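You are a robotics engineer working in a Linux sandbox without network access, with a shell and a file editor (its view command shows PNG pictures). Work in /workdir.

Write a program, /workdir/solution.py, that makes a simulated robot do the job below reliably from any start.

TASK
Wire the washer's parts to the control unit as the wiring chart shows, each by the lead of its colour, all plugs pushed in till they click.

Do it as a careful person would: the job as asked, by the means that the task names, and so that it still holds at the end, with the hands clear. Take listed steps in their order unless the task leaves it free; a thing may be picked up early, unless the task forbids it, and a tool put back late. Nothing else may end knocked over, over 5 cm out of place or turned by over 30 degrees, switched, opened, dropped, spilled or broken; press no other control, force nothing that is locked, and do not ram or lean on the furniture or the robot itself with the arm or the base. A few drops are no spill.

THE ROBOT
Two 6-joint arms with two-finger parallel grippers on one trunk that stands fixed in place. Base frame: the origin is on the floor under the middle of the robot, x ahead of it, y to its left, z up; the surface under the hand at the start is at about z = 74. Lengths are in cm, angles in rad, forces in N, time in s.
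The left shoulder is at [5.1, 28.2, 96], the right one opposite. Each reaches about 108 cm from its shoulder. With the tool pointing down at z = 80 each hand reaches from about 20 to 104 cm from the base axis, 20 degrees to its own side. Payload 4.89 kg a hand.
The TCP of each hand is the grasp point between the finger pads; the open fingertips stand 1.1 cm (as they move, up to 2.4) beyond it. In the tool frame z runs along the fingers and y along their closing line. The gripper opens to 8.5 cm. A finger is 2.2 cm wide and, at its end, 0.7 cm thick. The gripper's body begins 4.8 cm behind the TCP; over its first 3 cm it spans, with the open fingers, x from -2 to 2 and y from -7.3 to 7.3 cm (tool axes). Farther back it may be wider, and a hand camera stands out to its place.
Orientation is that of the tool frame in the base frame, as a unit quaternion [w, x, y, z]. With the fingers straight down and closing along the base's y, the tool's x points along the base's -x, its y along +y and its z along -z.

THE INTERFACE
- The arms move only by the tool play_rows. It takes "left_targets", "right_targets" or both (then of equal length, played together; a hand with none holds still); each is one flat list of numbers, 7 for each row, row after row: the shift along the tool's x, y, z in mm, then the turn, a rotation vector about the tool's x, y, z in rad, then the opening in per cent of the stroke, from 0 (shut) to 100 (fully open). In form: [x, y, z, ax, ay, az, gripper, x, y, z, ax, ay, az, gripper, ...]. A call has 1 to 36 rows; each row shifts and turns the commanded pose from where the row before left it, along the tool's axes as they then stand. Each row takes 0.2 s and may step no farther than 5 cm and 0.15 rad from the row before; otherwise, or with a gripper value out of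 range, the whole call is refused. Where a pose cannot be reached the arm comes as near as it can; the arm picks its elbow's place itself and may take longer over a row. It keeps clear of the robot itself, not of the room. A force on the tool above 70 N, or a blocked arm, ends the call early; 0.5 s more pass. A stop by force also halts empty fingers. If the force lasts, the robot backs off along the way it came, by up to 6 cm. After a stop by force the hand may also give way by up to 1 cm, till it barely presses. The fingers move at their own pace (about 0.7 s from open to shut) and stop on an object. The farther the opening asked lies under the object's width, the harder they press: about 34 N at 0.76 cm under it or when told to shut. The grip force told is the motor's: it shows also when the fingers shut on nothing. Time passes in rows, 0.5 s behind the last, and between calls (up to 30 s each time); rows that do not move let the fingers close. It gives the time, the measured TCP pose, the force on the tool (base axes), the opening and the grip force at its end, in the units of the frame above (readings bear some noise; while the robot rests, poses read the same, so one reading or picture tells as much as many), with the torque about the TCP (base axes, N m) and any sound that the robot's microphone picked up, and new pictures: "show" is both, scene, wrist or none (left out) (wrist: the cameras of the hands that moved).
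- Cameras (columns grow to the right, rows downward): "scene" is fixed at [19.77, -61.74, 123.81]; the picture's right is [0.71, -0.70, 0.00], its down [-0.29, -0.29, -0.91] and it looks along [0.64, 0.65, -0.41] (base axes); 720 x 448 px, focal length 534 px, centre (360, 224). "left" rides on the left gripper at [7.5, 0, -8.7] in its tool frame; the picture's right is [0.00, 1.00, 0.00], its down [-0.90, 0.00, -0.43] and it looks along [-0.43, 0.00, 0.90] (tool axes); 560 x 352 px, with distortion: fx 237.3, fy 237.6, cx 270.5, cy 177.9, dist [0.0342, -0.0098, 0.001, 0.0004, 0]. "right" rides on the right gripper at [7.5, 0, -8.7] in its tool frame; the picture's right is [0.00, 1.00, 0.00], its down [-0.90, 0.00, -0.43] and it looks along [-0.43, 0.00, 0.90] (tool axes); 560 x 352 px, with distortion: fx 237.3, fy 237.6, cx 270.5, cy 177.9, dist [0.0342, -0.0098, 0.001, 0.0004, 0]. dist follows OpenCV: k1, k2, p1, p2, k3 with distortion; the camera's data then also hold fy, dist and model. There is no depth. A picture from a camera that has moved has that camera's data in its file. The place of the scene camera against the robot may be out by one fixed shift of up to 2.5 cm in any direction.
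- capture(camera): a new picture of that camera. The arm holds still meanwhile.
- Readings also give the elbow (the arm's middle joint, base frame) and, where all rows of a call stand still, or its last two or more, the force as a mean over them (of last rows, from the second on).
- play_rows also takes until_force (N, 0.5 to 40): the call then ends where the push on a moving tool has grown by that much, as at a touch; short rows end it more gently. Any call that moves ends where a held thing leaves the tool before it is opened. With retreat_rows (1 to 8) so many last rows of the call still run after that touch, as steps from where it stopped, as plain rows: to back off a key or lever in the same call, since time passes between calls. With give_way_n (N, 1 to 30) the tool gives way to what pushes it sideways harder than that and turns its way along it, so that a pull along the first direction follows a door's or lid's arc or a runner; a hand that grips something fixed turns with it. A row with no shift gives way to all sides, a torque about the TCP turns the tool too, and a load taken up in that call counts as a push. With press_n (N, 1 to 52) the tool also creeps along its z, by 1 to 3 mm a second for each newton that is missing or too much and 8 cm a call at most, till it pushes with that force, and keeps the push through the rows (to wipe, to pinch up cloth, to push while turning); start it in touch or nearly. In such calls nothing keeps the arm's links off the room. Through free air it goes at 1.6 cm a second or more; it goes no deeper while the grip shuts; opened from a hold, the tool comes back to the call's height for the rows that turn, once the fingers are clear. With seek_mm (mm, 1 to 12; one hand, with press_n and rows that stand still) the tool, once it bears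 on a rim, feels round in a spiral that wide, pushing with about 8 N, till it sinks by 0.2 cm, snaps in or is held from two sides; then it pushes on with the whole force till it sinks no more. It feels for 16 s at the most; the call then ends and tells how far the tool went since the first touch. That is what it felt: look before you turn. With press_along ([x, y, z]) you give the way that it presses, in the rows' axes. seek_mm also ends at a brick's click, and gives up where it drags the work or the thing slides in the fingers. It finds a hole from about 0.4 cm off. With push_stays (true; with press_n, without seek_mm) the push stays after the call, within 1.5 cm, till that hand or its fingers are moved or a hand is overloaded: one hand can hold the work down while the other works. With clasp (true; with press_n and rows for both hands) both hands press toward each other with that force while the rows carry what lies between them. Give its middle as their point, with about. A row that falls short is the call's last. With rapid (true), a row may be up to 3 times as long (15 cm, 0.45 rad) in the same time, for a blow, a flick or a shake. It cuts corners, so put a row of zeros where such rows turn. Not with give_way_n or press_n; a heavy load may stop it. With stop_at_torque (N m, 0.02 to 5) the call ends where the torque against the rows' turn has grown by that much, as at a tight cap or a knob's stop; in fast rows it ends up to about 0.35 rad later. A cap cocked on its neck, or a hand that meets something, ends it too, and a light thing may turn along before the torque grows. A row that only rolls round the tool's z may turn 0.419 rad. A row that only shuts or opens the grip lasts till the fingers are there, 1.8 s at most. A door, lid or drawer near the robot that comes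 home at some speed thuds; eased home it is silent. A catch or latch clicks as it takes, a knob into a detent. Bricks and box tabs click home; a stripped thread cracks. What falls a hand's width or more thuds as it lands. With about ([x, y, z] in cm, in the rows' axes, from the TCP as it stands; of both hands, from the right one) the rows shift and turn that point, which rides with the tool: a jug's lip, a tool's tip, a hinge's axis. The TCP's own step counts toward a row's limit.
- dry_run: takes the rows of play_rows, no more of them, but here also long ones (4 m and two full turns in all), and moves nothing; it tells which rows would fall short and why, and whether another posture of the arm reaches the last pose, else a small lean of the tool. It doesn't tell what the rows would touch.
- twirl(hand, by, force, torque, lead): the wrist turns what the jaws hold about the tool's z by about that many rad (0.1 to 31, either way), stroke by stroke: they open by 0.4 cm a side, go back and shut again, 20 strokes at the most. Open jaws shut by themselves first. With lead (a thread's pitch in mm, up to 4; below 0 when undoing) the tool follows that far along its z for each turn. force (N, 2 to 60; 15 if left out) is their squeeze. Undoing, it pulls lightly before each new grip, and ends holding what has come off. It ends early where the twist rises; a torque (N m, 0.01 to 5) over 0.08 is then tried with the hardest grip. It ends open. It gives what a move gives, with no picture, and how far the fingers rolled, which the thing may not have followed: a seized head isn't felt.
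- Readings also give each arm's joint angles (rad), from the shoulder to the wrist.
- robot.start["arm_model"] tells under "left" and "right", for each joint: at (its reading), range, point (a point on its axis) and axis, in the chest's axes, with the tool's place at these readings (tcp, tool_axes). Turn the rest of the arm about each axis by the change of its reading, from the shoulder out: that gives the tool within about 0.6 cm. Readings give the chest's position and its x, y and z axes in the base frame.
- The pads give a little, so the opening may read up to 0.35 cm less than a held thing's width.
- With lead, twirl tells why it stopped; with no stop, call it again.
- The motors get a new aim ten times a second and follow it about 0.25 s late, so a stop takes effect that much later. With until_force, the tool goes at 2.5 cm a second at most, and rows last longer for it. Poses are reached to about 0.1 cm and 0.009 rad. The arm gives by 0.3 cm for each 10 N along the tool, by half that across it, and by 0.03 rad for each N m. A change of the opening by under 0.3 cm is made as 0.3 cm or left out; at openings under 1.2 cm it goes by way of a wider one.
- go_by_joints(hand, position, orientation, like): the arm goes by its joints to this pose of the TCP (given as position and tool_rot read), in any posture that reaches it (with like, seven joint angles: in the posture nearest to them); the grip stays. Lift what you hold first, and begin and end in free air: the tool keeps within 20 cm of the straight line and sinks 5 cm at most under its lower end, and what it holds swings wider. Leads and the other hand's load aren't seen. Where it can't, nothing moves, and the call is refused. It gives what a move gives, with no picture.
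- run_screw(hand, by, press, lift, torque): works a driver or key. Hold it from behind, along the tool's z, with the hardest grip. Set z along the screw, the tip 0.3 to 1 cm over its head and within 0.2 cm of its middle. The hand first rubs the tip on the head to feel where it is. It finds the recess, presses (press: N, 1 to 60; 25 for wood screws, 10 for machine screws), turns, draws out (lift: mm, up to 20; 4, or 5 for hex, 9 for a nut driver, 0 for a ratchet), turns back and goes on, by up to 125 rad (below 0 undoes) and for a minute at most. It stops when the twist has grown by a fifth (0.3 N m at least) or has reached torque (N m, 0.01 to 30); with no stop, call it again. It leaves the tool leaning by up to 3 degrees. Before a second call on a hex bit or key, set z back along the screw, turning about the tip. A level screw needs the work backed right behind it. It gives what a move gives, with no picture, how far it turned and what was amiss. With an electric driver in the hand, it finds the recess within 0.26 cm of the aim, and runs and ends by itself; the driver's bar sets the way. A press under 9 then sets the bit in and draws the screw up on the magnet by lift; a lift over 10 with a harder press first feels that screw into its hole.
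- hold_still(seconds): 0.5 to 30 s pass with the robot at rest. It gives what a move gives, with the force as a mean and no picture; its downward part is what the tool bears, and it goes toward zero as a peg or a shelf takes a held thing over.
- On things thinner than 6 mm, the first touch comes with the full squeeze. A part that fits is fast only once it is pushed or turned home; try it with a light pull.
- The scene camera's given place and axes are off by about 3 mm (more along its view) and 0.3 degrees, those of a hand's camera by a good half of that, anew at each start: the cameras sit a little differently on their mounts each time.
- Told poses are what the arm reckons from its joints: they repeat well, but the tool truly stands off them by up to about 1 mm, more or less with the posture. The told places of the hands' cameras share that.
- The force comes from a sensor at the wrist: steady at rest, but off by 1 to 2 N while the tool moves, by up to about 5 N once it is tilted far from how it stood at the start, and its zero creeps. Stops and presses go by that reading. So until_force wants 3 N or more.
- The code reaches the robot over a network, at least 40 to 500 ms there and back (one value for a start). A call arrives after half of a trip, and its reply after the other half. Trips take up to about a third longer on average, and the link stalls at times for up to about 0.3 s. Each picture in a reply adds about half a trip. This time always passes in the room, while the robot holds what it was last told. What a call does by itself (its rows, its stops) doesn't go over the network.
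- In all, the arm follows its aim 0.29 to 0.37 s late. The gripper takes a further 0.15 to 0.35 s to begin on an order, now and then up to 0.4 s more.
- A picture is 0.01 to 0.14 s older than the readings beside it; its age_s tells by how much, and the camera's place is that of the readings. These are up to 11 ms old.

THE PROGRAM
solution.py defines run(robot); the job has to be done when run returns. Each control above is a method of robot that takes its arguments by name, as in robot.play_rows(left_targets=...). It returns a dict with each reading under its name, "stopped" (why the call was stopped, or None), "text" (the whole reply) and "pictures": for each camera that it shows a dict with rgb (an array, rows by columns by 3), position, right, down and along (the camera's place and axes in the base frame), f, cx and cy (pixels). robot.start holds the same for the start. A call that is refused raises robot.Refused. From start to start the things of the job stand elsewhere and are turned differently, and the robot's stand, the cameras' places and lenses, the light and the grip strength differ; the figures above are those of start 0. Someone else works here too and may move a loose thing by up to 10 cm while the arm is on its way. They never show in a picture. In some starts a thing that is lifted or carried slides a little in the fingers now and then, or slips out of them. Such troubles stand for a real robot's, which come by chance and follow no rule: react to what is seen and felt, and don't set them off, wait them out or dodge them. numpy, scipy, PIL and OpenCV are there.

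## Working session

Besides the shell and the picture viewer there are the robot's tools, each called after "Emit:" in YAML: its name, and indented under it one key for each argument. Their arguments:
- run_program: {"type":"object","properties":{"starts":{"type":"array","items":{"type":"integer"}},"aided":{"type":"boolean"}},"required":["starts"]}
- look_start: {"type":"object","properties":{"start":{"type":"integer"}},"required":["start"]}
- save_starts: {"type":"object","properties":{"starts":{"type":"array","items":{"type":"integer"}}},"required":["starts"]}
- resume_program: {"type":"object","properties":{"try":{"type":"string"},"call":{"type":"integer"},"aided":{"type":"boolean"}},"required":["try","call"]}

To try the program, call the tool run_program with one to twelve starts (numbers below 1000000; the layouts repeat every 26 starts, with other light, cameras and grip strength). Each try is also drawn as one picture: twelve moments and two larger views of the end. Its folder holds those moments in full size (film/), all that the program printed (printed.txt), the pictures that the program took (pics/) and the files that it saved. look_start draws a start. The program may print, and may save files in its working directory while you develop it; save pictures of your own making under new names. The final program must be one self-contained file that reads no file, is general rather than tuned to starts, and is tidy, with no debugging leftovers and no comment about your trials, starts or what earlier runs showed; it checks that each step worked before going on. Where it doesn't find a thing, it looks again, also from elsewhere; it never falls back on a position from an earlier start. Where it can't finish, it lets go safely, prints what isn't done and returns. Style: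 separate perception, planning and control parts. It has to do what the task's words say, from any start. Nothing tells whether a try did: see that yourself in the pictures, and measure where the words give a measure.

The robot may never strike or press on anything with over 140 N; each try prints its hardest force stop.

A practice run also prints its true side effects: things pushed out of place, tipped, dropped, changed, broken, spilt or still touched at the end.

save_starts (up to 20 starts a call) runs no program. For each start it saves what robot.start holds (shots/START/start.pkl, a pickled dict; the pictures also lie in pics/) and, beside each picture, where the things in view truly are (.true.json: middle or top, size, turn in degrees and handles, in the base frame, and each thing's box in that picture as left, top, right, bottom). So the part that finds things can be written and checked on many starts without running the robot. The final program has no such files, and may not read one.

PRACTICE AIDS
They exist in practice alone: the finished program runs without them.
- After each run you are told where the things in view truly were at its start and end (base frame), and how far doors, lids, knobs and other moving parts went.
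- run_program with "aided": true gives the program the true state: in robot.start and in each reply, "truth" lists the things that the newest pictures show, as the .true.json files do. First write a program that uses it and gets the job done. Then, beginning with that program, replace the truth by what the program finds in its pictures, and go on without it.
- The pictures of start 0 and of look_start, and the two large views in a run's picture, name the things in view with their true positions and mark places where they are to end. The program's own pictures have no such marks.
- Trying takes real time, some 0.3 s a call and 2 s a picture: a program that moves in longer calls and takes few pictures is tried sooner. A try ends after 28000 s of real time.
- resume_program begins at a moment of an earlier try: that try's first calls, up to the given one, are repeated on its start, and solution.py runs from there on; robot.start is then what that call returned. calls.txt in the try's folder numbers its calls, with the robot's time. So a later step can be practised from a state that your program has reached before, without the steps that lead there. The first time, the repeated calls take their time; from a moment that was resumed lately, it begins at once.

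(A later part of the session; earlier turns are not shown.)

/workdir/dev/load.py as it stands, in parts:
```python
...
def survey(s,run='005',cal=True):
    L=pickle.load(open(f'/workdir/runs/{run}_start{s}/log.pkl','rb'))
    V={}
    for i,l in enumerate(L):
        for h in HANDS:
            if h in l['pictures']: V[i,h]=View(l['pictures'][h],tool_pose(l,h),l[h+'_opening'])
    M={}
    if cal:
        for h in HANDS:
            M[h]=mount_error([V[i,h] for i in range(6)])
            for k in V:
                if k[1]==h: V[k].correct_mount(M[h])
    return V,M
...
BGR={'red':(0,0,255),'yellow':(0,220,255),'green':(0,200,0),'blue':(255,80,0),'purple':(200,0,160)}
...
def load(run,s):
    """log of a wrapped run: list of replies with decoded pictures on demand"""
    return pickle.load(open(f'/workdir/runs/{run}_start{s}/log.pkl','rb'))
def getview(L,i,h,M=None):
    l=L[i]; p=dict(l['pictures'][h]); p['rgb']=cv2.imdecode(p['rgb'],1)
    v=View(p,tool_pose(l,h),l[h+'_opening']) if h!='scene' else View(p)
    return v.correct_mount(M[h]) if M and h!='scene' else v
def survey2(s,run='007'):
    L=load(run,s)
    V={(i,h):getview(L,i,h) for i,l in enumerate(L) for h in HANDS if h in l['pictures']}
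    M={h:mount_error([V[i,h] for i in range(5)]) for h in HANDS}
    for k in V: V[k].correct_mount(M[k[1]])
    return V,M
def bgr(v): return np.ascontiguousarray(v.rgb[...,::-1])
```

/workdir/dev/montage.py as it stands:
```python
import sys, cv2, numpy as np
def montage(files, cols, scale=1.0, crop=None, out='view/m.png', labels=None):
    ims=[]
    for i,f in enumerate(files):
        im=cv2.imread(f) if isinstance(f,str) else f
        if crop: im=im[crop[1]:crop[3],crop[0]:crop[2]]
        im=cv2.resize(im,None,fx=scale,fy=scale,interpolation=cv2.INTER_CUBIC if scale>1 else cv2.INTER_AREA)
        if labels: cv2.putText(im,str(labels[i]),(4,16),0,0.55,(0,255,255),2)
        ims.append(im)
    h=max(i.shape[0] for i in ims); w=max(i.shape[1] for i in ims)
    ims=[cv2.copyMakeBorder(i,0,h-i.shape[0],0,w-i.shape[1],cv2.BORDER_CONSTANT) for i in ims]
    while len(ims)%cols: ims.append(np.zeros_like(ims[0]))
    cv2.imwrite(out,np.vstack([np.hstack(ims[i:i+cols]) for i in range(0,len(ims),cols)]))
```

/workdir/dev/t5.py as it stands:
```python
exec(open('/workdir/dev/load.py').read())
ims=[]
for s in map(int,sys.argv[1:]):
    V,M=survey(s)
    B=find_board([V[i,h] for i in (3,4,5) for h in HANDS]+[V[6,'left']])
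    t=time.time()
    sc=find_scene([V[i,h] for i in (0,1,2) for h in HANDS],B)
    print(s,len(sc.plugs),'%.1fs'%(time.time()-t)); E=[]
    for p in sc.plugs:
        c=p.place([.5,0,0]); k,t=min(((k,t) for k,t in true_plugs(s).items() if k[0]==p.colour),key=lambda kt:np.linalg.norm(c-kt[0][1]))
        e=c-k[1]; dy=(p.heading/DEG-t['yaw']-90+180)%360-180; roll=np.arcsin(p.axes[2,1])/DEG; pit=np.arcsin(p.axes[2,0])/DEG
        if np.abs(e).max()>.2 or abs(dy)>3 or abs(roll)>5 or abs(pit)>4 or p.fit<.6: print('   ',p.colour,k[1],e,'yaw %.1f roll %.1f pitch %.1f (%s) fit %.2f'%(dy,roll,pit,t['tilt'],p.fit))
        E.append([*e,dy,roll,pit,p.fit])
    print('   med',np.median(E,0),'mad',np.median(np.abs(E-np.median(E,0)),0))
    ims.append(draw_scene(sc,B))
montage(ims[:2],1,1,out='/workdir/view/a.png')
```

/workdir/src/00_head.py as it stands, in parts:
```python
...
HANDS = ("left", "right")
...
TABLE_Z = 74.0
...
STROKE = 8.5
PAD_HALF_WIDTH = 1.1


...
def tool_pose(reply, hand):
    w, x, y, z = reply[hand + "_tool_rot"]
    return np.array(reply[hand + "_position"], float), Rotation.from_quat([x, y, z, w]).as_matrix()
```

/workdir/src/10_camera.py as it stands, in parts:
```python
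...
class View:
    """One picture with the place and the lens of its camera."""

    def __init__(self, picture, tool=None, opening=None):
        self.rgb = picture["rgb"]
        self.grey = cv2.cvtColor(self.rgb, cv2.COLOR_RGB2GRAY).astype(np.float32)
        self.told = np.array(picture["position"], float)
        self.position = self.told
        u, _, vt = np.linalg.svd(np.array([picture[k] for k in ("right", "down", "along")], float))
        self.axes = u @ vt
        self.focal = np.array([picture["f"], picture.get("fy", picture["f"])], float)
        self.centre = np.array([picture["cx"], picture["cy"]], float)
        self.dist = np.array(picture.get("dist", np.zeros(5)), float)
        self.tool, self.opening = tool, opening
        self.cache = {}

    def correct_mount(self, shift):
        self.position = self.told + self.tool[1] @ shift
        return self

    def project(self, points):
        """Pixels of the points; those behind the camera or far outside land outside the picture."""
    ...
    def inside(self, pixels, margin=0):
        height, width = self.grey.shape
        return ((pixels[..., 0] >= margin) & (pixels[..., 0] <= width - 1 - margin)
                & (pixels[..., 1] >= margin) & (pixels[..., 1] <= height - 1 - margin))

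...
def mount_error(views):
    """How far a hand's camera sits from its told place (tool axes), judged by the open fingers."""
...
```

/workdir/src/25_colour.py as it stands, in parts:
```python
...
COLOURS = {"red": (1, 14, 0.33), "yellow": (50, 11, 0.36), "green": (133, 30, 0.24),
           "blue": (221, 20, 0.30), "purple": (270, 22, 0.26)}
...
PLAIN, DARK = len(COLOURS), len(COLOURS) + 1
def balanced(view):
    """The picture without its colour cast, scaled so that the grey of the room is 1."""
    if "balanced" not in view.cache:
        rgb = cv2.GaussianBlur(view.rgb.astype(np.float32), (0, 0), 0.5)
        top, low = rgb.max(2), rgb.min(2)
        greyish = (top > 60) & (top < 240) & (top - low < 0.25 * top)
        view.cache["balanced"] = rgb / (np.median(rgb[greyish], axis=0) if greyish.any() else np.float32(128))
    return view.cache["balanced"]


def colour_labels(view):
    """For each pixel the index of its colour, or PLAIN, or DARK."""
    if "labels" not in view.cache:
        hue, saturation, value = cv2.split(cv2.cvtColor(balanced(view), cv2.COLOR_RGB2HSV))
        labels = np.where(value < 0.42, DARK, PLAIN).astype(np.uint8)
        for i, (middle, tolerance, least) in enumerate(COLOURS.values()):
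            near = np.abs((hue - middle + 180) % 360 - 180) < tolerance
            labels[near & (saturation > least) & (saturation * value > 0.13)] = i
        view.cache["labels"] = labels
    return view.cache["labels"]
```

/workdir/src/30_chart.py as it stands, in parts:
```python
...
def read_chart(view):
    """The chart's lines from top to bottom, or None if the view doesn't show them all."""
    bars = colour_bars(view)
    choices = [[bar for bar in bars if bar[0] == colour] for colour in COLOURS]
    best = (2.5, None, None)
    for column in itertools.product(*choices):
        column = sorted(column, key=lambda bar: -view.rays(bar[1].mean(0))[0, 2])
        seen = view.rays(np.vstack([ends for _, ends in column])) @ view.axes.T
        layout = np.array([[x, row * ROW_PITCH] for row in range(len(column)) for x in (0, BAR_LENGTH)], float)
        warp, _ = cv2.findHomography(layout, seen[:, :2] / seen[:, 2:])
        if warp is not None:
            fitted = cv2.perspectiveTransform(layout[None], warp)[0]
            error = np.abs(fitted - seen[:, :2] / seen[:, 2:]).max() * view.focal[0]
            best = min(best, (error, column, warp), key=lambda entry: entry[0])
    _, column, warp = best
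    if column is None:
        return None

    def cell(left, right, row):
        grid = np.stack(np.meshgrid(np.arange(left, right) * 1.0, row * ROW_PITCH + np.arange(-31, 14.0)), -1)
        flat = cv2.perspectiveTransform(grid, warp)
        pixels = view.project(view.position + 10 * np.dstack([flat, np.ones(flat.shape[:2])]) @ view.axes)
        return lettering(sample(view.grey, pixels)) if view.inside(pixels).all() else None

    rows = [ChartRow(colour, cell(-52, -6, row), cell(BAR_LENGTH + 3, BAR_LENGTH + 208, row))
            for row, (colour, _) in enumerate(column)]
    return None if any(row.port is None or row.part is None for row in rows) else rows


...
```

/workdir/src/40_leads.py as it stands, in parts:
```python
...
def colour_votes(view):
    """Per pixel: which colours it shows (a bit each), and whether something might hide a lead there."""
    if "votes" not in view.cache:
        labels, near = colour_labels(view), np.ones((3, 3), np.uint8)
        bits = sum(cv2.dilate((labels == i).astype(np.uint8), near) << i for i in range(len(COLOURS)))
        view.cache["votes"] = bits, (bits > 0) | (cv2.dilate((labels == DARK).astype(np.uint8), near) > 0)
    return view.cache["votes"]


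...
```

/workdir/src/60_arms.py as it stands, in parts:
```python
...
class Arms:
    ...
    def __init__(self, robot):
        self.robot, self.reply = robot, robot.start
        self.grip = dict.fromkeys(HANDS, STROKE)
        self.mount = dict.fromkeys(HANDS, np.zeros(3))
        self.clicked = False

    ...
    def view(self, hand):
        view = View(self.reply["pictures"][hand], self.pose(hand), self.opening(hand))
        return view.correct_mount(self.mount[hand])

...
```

View /workdir/view/a.png

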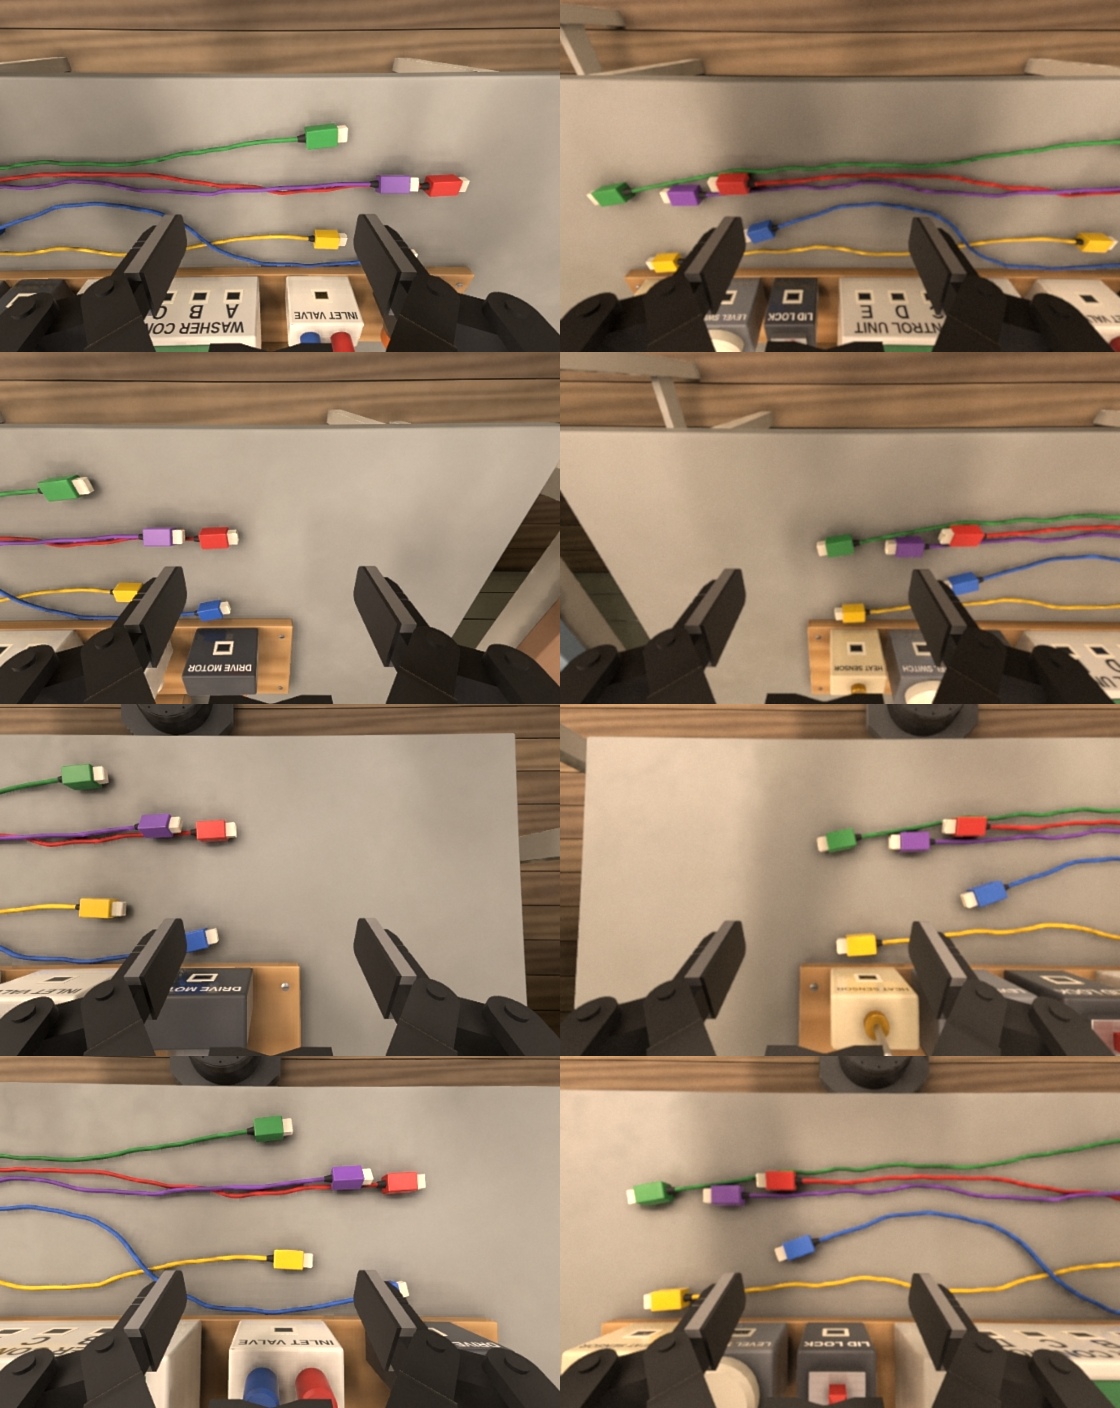

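```bash
cd /workdir && cat > dev/t6.py <<'E'
exec(open('/workdir/dev/load.py').read())
def lab(v):
    pal=np.array([BGR[c] for c in COLOURS]+[(200,200,200),(30,30,30)],np.uint8)
    return pal[colour_labels(v)]
ims=[]
sh=[]
for s in range(12,20):
    V,M=survey2(s)
    for h in HANDS:
        v=V[5,h]; L=colour_labels(v)
        sh.append((s,h,[int((L==i).sum()) for i in range(5)],round(float(cv2.Laplacian(cv2.GaussianBlur(v.grey,(0,0),.8),cv2.CV_32F).std()/v.grey.mean()*100),2),v))
sh.sort(key=lambda x:x[3])
for x in sh: print(x[:4])
for x in sh[:3]: ims+=[bgr(x[4]),lab(x[4])]
montage(ims,2,1.0,out='/workdir/view/a.png')
E
python3 dev/t6.py
```

```text
(16, 'right', [2615, 1730, 2922, 2144, 2288], 3.99)
(19, 'left', [3730, 1497, 2673, 2373, 2351], 4.17)
(12, 'right', [2662, 3139, 3209, 1731, 1759], 4.45)
(17, 'left', [2209, 1308, 1881, 2290, 2100], 4.53)
(15, 'left', [3081, 1720, 1960, 2513, 1403], 4.65)
(13, 'right', [2547, 2737, 2902, 1551, 2459], 5.08)
(18, 'right', [2050, 1869, 2940, 1616, 1948], 5.27)
(14, 'left', [3021, 1706, 2600, 1729, 1463], 5.5)
(18, 'left', [4147, 2578, 2953, 1672, 1086], 5.6)
(12, 'left', [2576, 1741, 2426, 1738, 2158], 5.9)
(14, 'right', [2526, 1568, 3717, 1139, 2342], 6.78)
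(16, 'left', [4453, 1357, 2625, 2476, 1112], 6.8)
(15, 'right', [2632, 2783, 3304, 1509, 2448], 6.97)
(13, 'left', [3096, 1680, 3702, 1406, 2024], 7.0)
(19, 'right', [2113, 2074, 3800, 2475, 2074], 8.55)
(17, 'right', [2362, 2312, 3644, 1513, 2843], 8.93)
```

View /workdir/view/a.png

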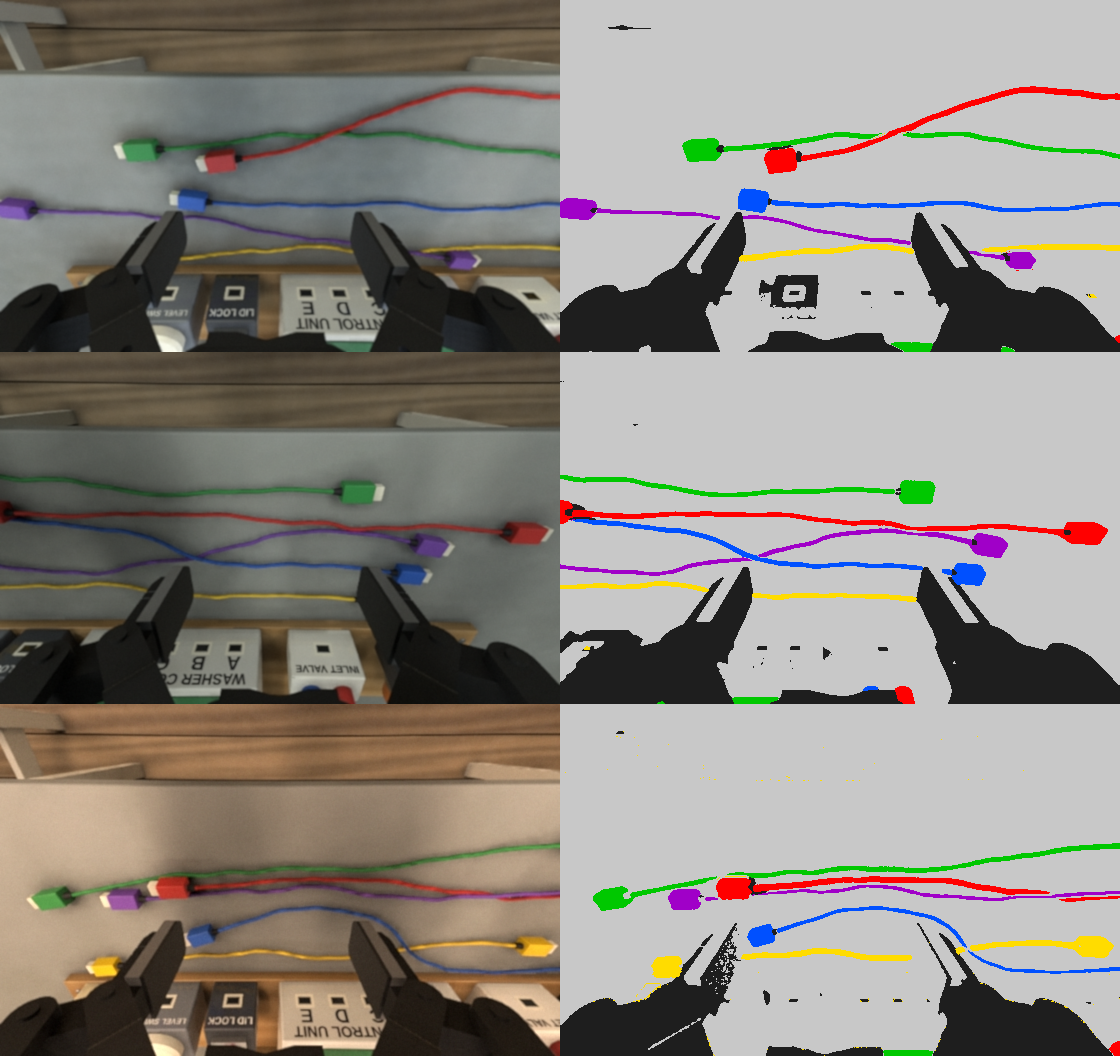

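```bash
cd /workdir && python3 - <<'E'
import re
s=open('src/10_camera.py').read()
s=s.replace('''    def __init__(self, picture, tool=None, opening=None):
        self.rgb = picture["rgb"]
        self.grey = cv2.cvtColor(self.rgb, cv2.COLOR_RGB2GRAY).astype(np.float32)
        self.told = np.array(picture["position"], float)
        self.position = self.told
''','''    def __init__(self, picture, tool, opening):
        self.rgb = picture["rgb"]
        self.grey = cv2.cvtColor(self.rgb, cv2.COLOR_RGB2GRAY).astype(np.float32)
        self.position = self.told = np.array(picture["position"], float)
        self.tint = np.ones(3, np.float32)
''')
s=s.replace('''    def correct_mount(self, shift):
        self.position = self.told + self.tool[1] @ shift
        return self
''','''    def calibrate(self, mount, tint):
        self.position, self.tint = self.told + self.tool[1] @ mount, tint
        return self
''')
s+='''

def table_tint(views):
    """The colour in which a camera shows the grey table under the hand."""
    colours = []
    for view in views:
        spots = np.array([[x, y, 0] for x in range(-4, 13) for y in range(-20, 21)]) + [*view.tool[0][:2], TABLE_Z]
        pixels = np.round(view.project(spots)).astype(int)
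        pixels = pixels[view.inside(pixels)]
        colours.append(view.rgb[pixels[:, 1], pixels[:, 0]][~hand_mask(view)[pixels[:, 1], pixels[:, 0]]])
    return np.median(np.vstack(colours), axis=0).astype(np.float32)


def hand_mask(view):
    """The pixels that the camera's own gripper hides."""
    if "hand" not in view.cache:
        mask = np.zeros(view.grey.shape, np.uint8)
        position, axes = view.tool
        for side, first in itertools.product((1, -1), range(len(FINGER) - 2)):
            corners = [[x * half, side * (view.opening / 2 + y), tip_reach(view.opening) - height]
                       for height, half, outer in FINGER[first:first + 2] for x in (1, -1) for y in (0, outer)]
            pixels = np.round(view.project(position + corners @ axes.T)).astype(np.int32)
            cv2.fillConvexPoly(mask, cv2.convexHull(pixels), 1)
        view.cache["hand"] = cv2.dilate(mask, np.ones((7, 7))) > 0
    return view.cache["hand"]
'''
open('src/10_camera.py','w').write(s)
s=open('src/00_head.py').read()
s=s.replace('''PAD_HALF_WIDTH = 1.1
''','''# A finger by height above its tip: half its width, and how far it stands out beyond its pad's face.
FINGER = np.array([[0, 1.1, 0.75], [1.0, 1.1, 0.75], [1.7, 1.1, 1.4], [4.6, 1.4, 3.1], [6.0, 2.0, 3.6],
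                   [8.8, 2.0, 5.0], [10.0, 3.8, 5.2]])
''')
s+='''

def tip_reach(opening):
    """How far the fingertips stand beyond the TCP."""
    return np.interp(opening, [0, 3.0, 4.8, 6.5, STROKE], [2.4, 2.37, 2.25, 1.85, 1.1])
'''
open('src/00_head.py','w').write(s)
s=open('src/25_colour.py').read()
a=s.index('    """The picture without'); b=s.index('    return view.cache["balanced"]')
s=s[:a]+'''    """The picture without its colour cast, scaled so that the grey of the table is 1."""
    if "balanced" not in view.cache:
        view.cache["balanced"] = cv2.GaussianBlur(view.rgb.astype(np.float32), (0, 0), 0.5) / view.tint
'''+s[b:]
s=s.replace('''            labels[near & (saturation > least) & (saturation * value > 0.13)] = i
''','''            labels[near & (saturation > least) & (saturation * value > 0.13)] = i
''')
open('src/25_colour.py','w').write(s)
s=open('src/30_chart.py').read()
s=s.replace('best = (2.5, None, None)','best = (4.5, None, None)')
open('src/30_chart.py','w').write(s)
s=open('src/40_leads.py').read()
s=s.replace('''(bits > 0) | (cv2.dilate((labels == DARK).astype(np.uint8), near) > 0)''','''(bits > 0) | hand_mask(view) | (cv2.dilate((labels == DARK).astype(np.uint8), near) > 0)''')
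open('src/40_leads.py','w').write(s)
s=open('src/60_arms.py').read()
s=s.replace('self.mount = dict.fromkeys(HANDS, np.zeros(3))','self.calibration = dict.fromkeys(HANDS, (np.zeros(3), np.ones(3, np.float32)))').replace('view.correct_mount(self.mount[hand])','view.calibrate(*self.calibration[hand])')
open('src/60_arms.py','w').write(s)
s=open('dev/load.py').read()
s=s.replace("v.correct_mount(M[h]) if M and h!='scene' else v","v.calibrate(*M[h]) if M else v").replace("v=View(p,tool_pose(l,h),l[h+'_opening']) if h!='scene' else View(p)","v=View(p,tool_pose(l,h),l[h+'_opening'])")
s=s.replace("M={h:mount_error([V[i,h] for i in range(5)]) for h in HANDS}\n    for k in V: V[k].correct_mount(M[k[1]])","M={h:(mount_error([V[i,h] for i in range(5)]),table_tint([V[i,h] for i in range(1,5)])) for h in HANDS}\n    for k in V: V[k].calibrate(*M[k[1]])")
s=s.replace("""            M[h]=mount_error([V[i,h] for i in range(6)])
            for k in V:
                if k[1]==h: V[k].correct_mount(M[h])""","""            M[h]=(mount_error([V[i,h] for i in range(6)]),table_tint([V[i,h] for i in range(1,5)]))
            for k in V:
                if k[1]==h: V[k].calibrate(*M[h])""")
open('dev/load.py','w').write(s)
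s=open('dev/t5.py').read()
s=s.replace("survey(s)","survey2(s)").replace("[V[i,h] for i in (3,4,5) for h in HANDS]+[V[6,'left']]","[V[i,h] for i in (2,3,4) for h in HANDS]").replace("for i in (0,1,2) for h","for i in (5,6,7,8,9) for h")
s=s.replace("montage(ims[:2],1,1,","v=V[5,'left']; im=bgr(v); im[hand_mask(v)]//=2; ims=ims[:2]+[im]\nmontage(ims,1,1,")
open('dev/t5.py','w').write(s)
E
python3 dev/t5.py 12 17 13 14 15 16 18 19
```

```text
12 9 2.7s
    red (71.3, -23.8, 75.0) [-0.02 -0.01 -0.02] yaw -0.9 roll -11.4 pitch 2.1 (92) fit 0.67
    purple (71.5, 26.7, 75.3) [-0.1  -0.07 -0.04] yaw 2.6 roll -29.6 pitch 4.8 (94) fit 0.65
    purple (72.9, -29.5, 74.8) [-0.05 -0.03 -0.03] yaw 1.8 roll -3.8 pitch -4.3 (90) fit 0.63
   med [-0.1  -0.06 -0.02 -0.08 -0.32 -1.51  0.68] mad [0.05 0.04 0.03 0.84 1.01 1.26 0.03]
17 9 2.7s
    green (67.8, 14.1, 74.8) [-0.02 -0.14 -0.01] yaw 1.5 roll 1.7 pitch -1.8 (90) fit 0.60
    purple (73.0, 24.0, 74.8) [-0.1  -0.11 -0.03] yaw 0.6 roll -83.3 pitch 5.2 (90) fit 0.59
   med [-0.09 -0.04  0.01 -0.35  0.37  0.    0.69] mad [0.03 0.06 0.04 0.51 1.12 1.81 0.07]
13 8 2.3s
   med [-0.01  0.03  0.03  0.1  -0.09 -0.2   0.69] mad [0.04 0.02 0.02 0.33 1.05 1.08 0.02]
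14 9 3.1s
    blue (84.6, -21.2, 74.8) [-0.01 -0.07 -0.11] yaw -0.6 roll 1.6 pitch -1.8 (90) fit 0.58
    purple (84.5, 22.0, 74.8) [ 0.09 -0.04  0.02] yaw 1.9 roll -2.8 pitch 0.9 (89) fit 0.59
    purple (77.2, -33.4, 74.8) [-0.12 -0.   -0.04] yaw 2.1 roll -0.4 pitch -4.3 (90) fit 0.76
   med [-0.01 -0.03  0.01 -0.36 -0.25 -0.68  0.67] mad [0.05 0.03 0.01 0.44 1.23 2.37 0.06]
15 9 2.2s
    red (70.7, 33.3, 74.8) [-0.11 -0.16 -0.09] yaw -0.5 roll -0.4 pitch -4.5 (90) fit 0.65
    yellow (79.8, 16.5, 74.8) [ 0.03 -0.08 -0.  ] yaw -0.1 roll 3.1 pitch -1.1 (88) fit 0.57
    blue (83.2, 37.6, 74.8) [-0.08 -0.07 -0.16] yaw -0.2 roll -1.6 pitch -0.5 (90) fit 0.60
   med [-0.05 -0.07 -0.01 -0.43 -0.43  0.13  0.68] mad [0.03 0.02 0.04 0.19 0.79 1.35 0.04]
16 9 2.7s
    yellow (81.5, 27.1, 74.8) [ 0.   -0.05 -0.01] yaw -1.3 roll -1.6 pitch -0.3 (90) fit 0.47
    purple (83.9, 12.9, 74.8) [-0.05 -0.09 -0.08] yaw 0.8 roll -2.0 pitch -4.2 (89) fit 0.55
   med [-0.06 -0.01 -0.01 -0.95 -0.52 -0.29  0.69] mad [0.05 0.04 0.02 0.67 0.28 1.78 0.07]
18 10 2.4s
    purple (85.0, 13.0, 74.8) [-0.02  0.12  0.06] yaw 2.2 roll -20.8 pitch -1.9 (90) fit 0.43
   med [-0.01  0.1  -0.01 -0.11 -0.74 -0.76  0.69] mad [0.03 0.02 0.04 0.39 1.16 1.57 0.05]
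19 9 2.5s
    purple (74.4, -24.2, 74.8) [-0.13 -0.09 -0.04] yaw -1.8 roll 2.3 pitch 0.8 (90) fit 0.57
   med [-0.02 -0.06 -0.04 -1.07  0.57  0.01  0.7 ] mad [0.06 0.05 0.02 0.56 0.67 1.21 0.05]
```

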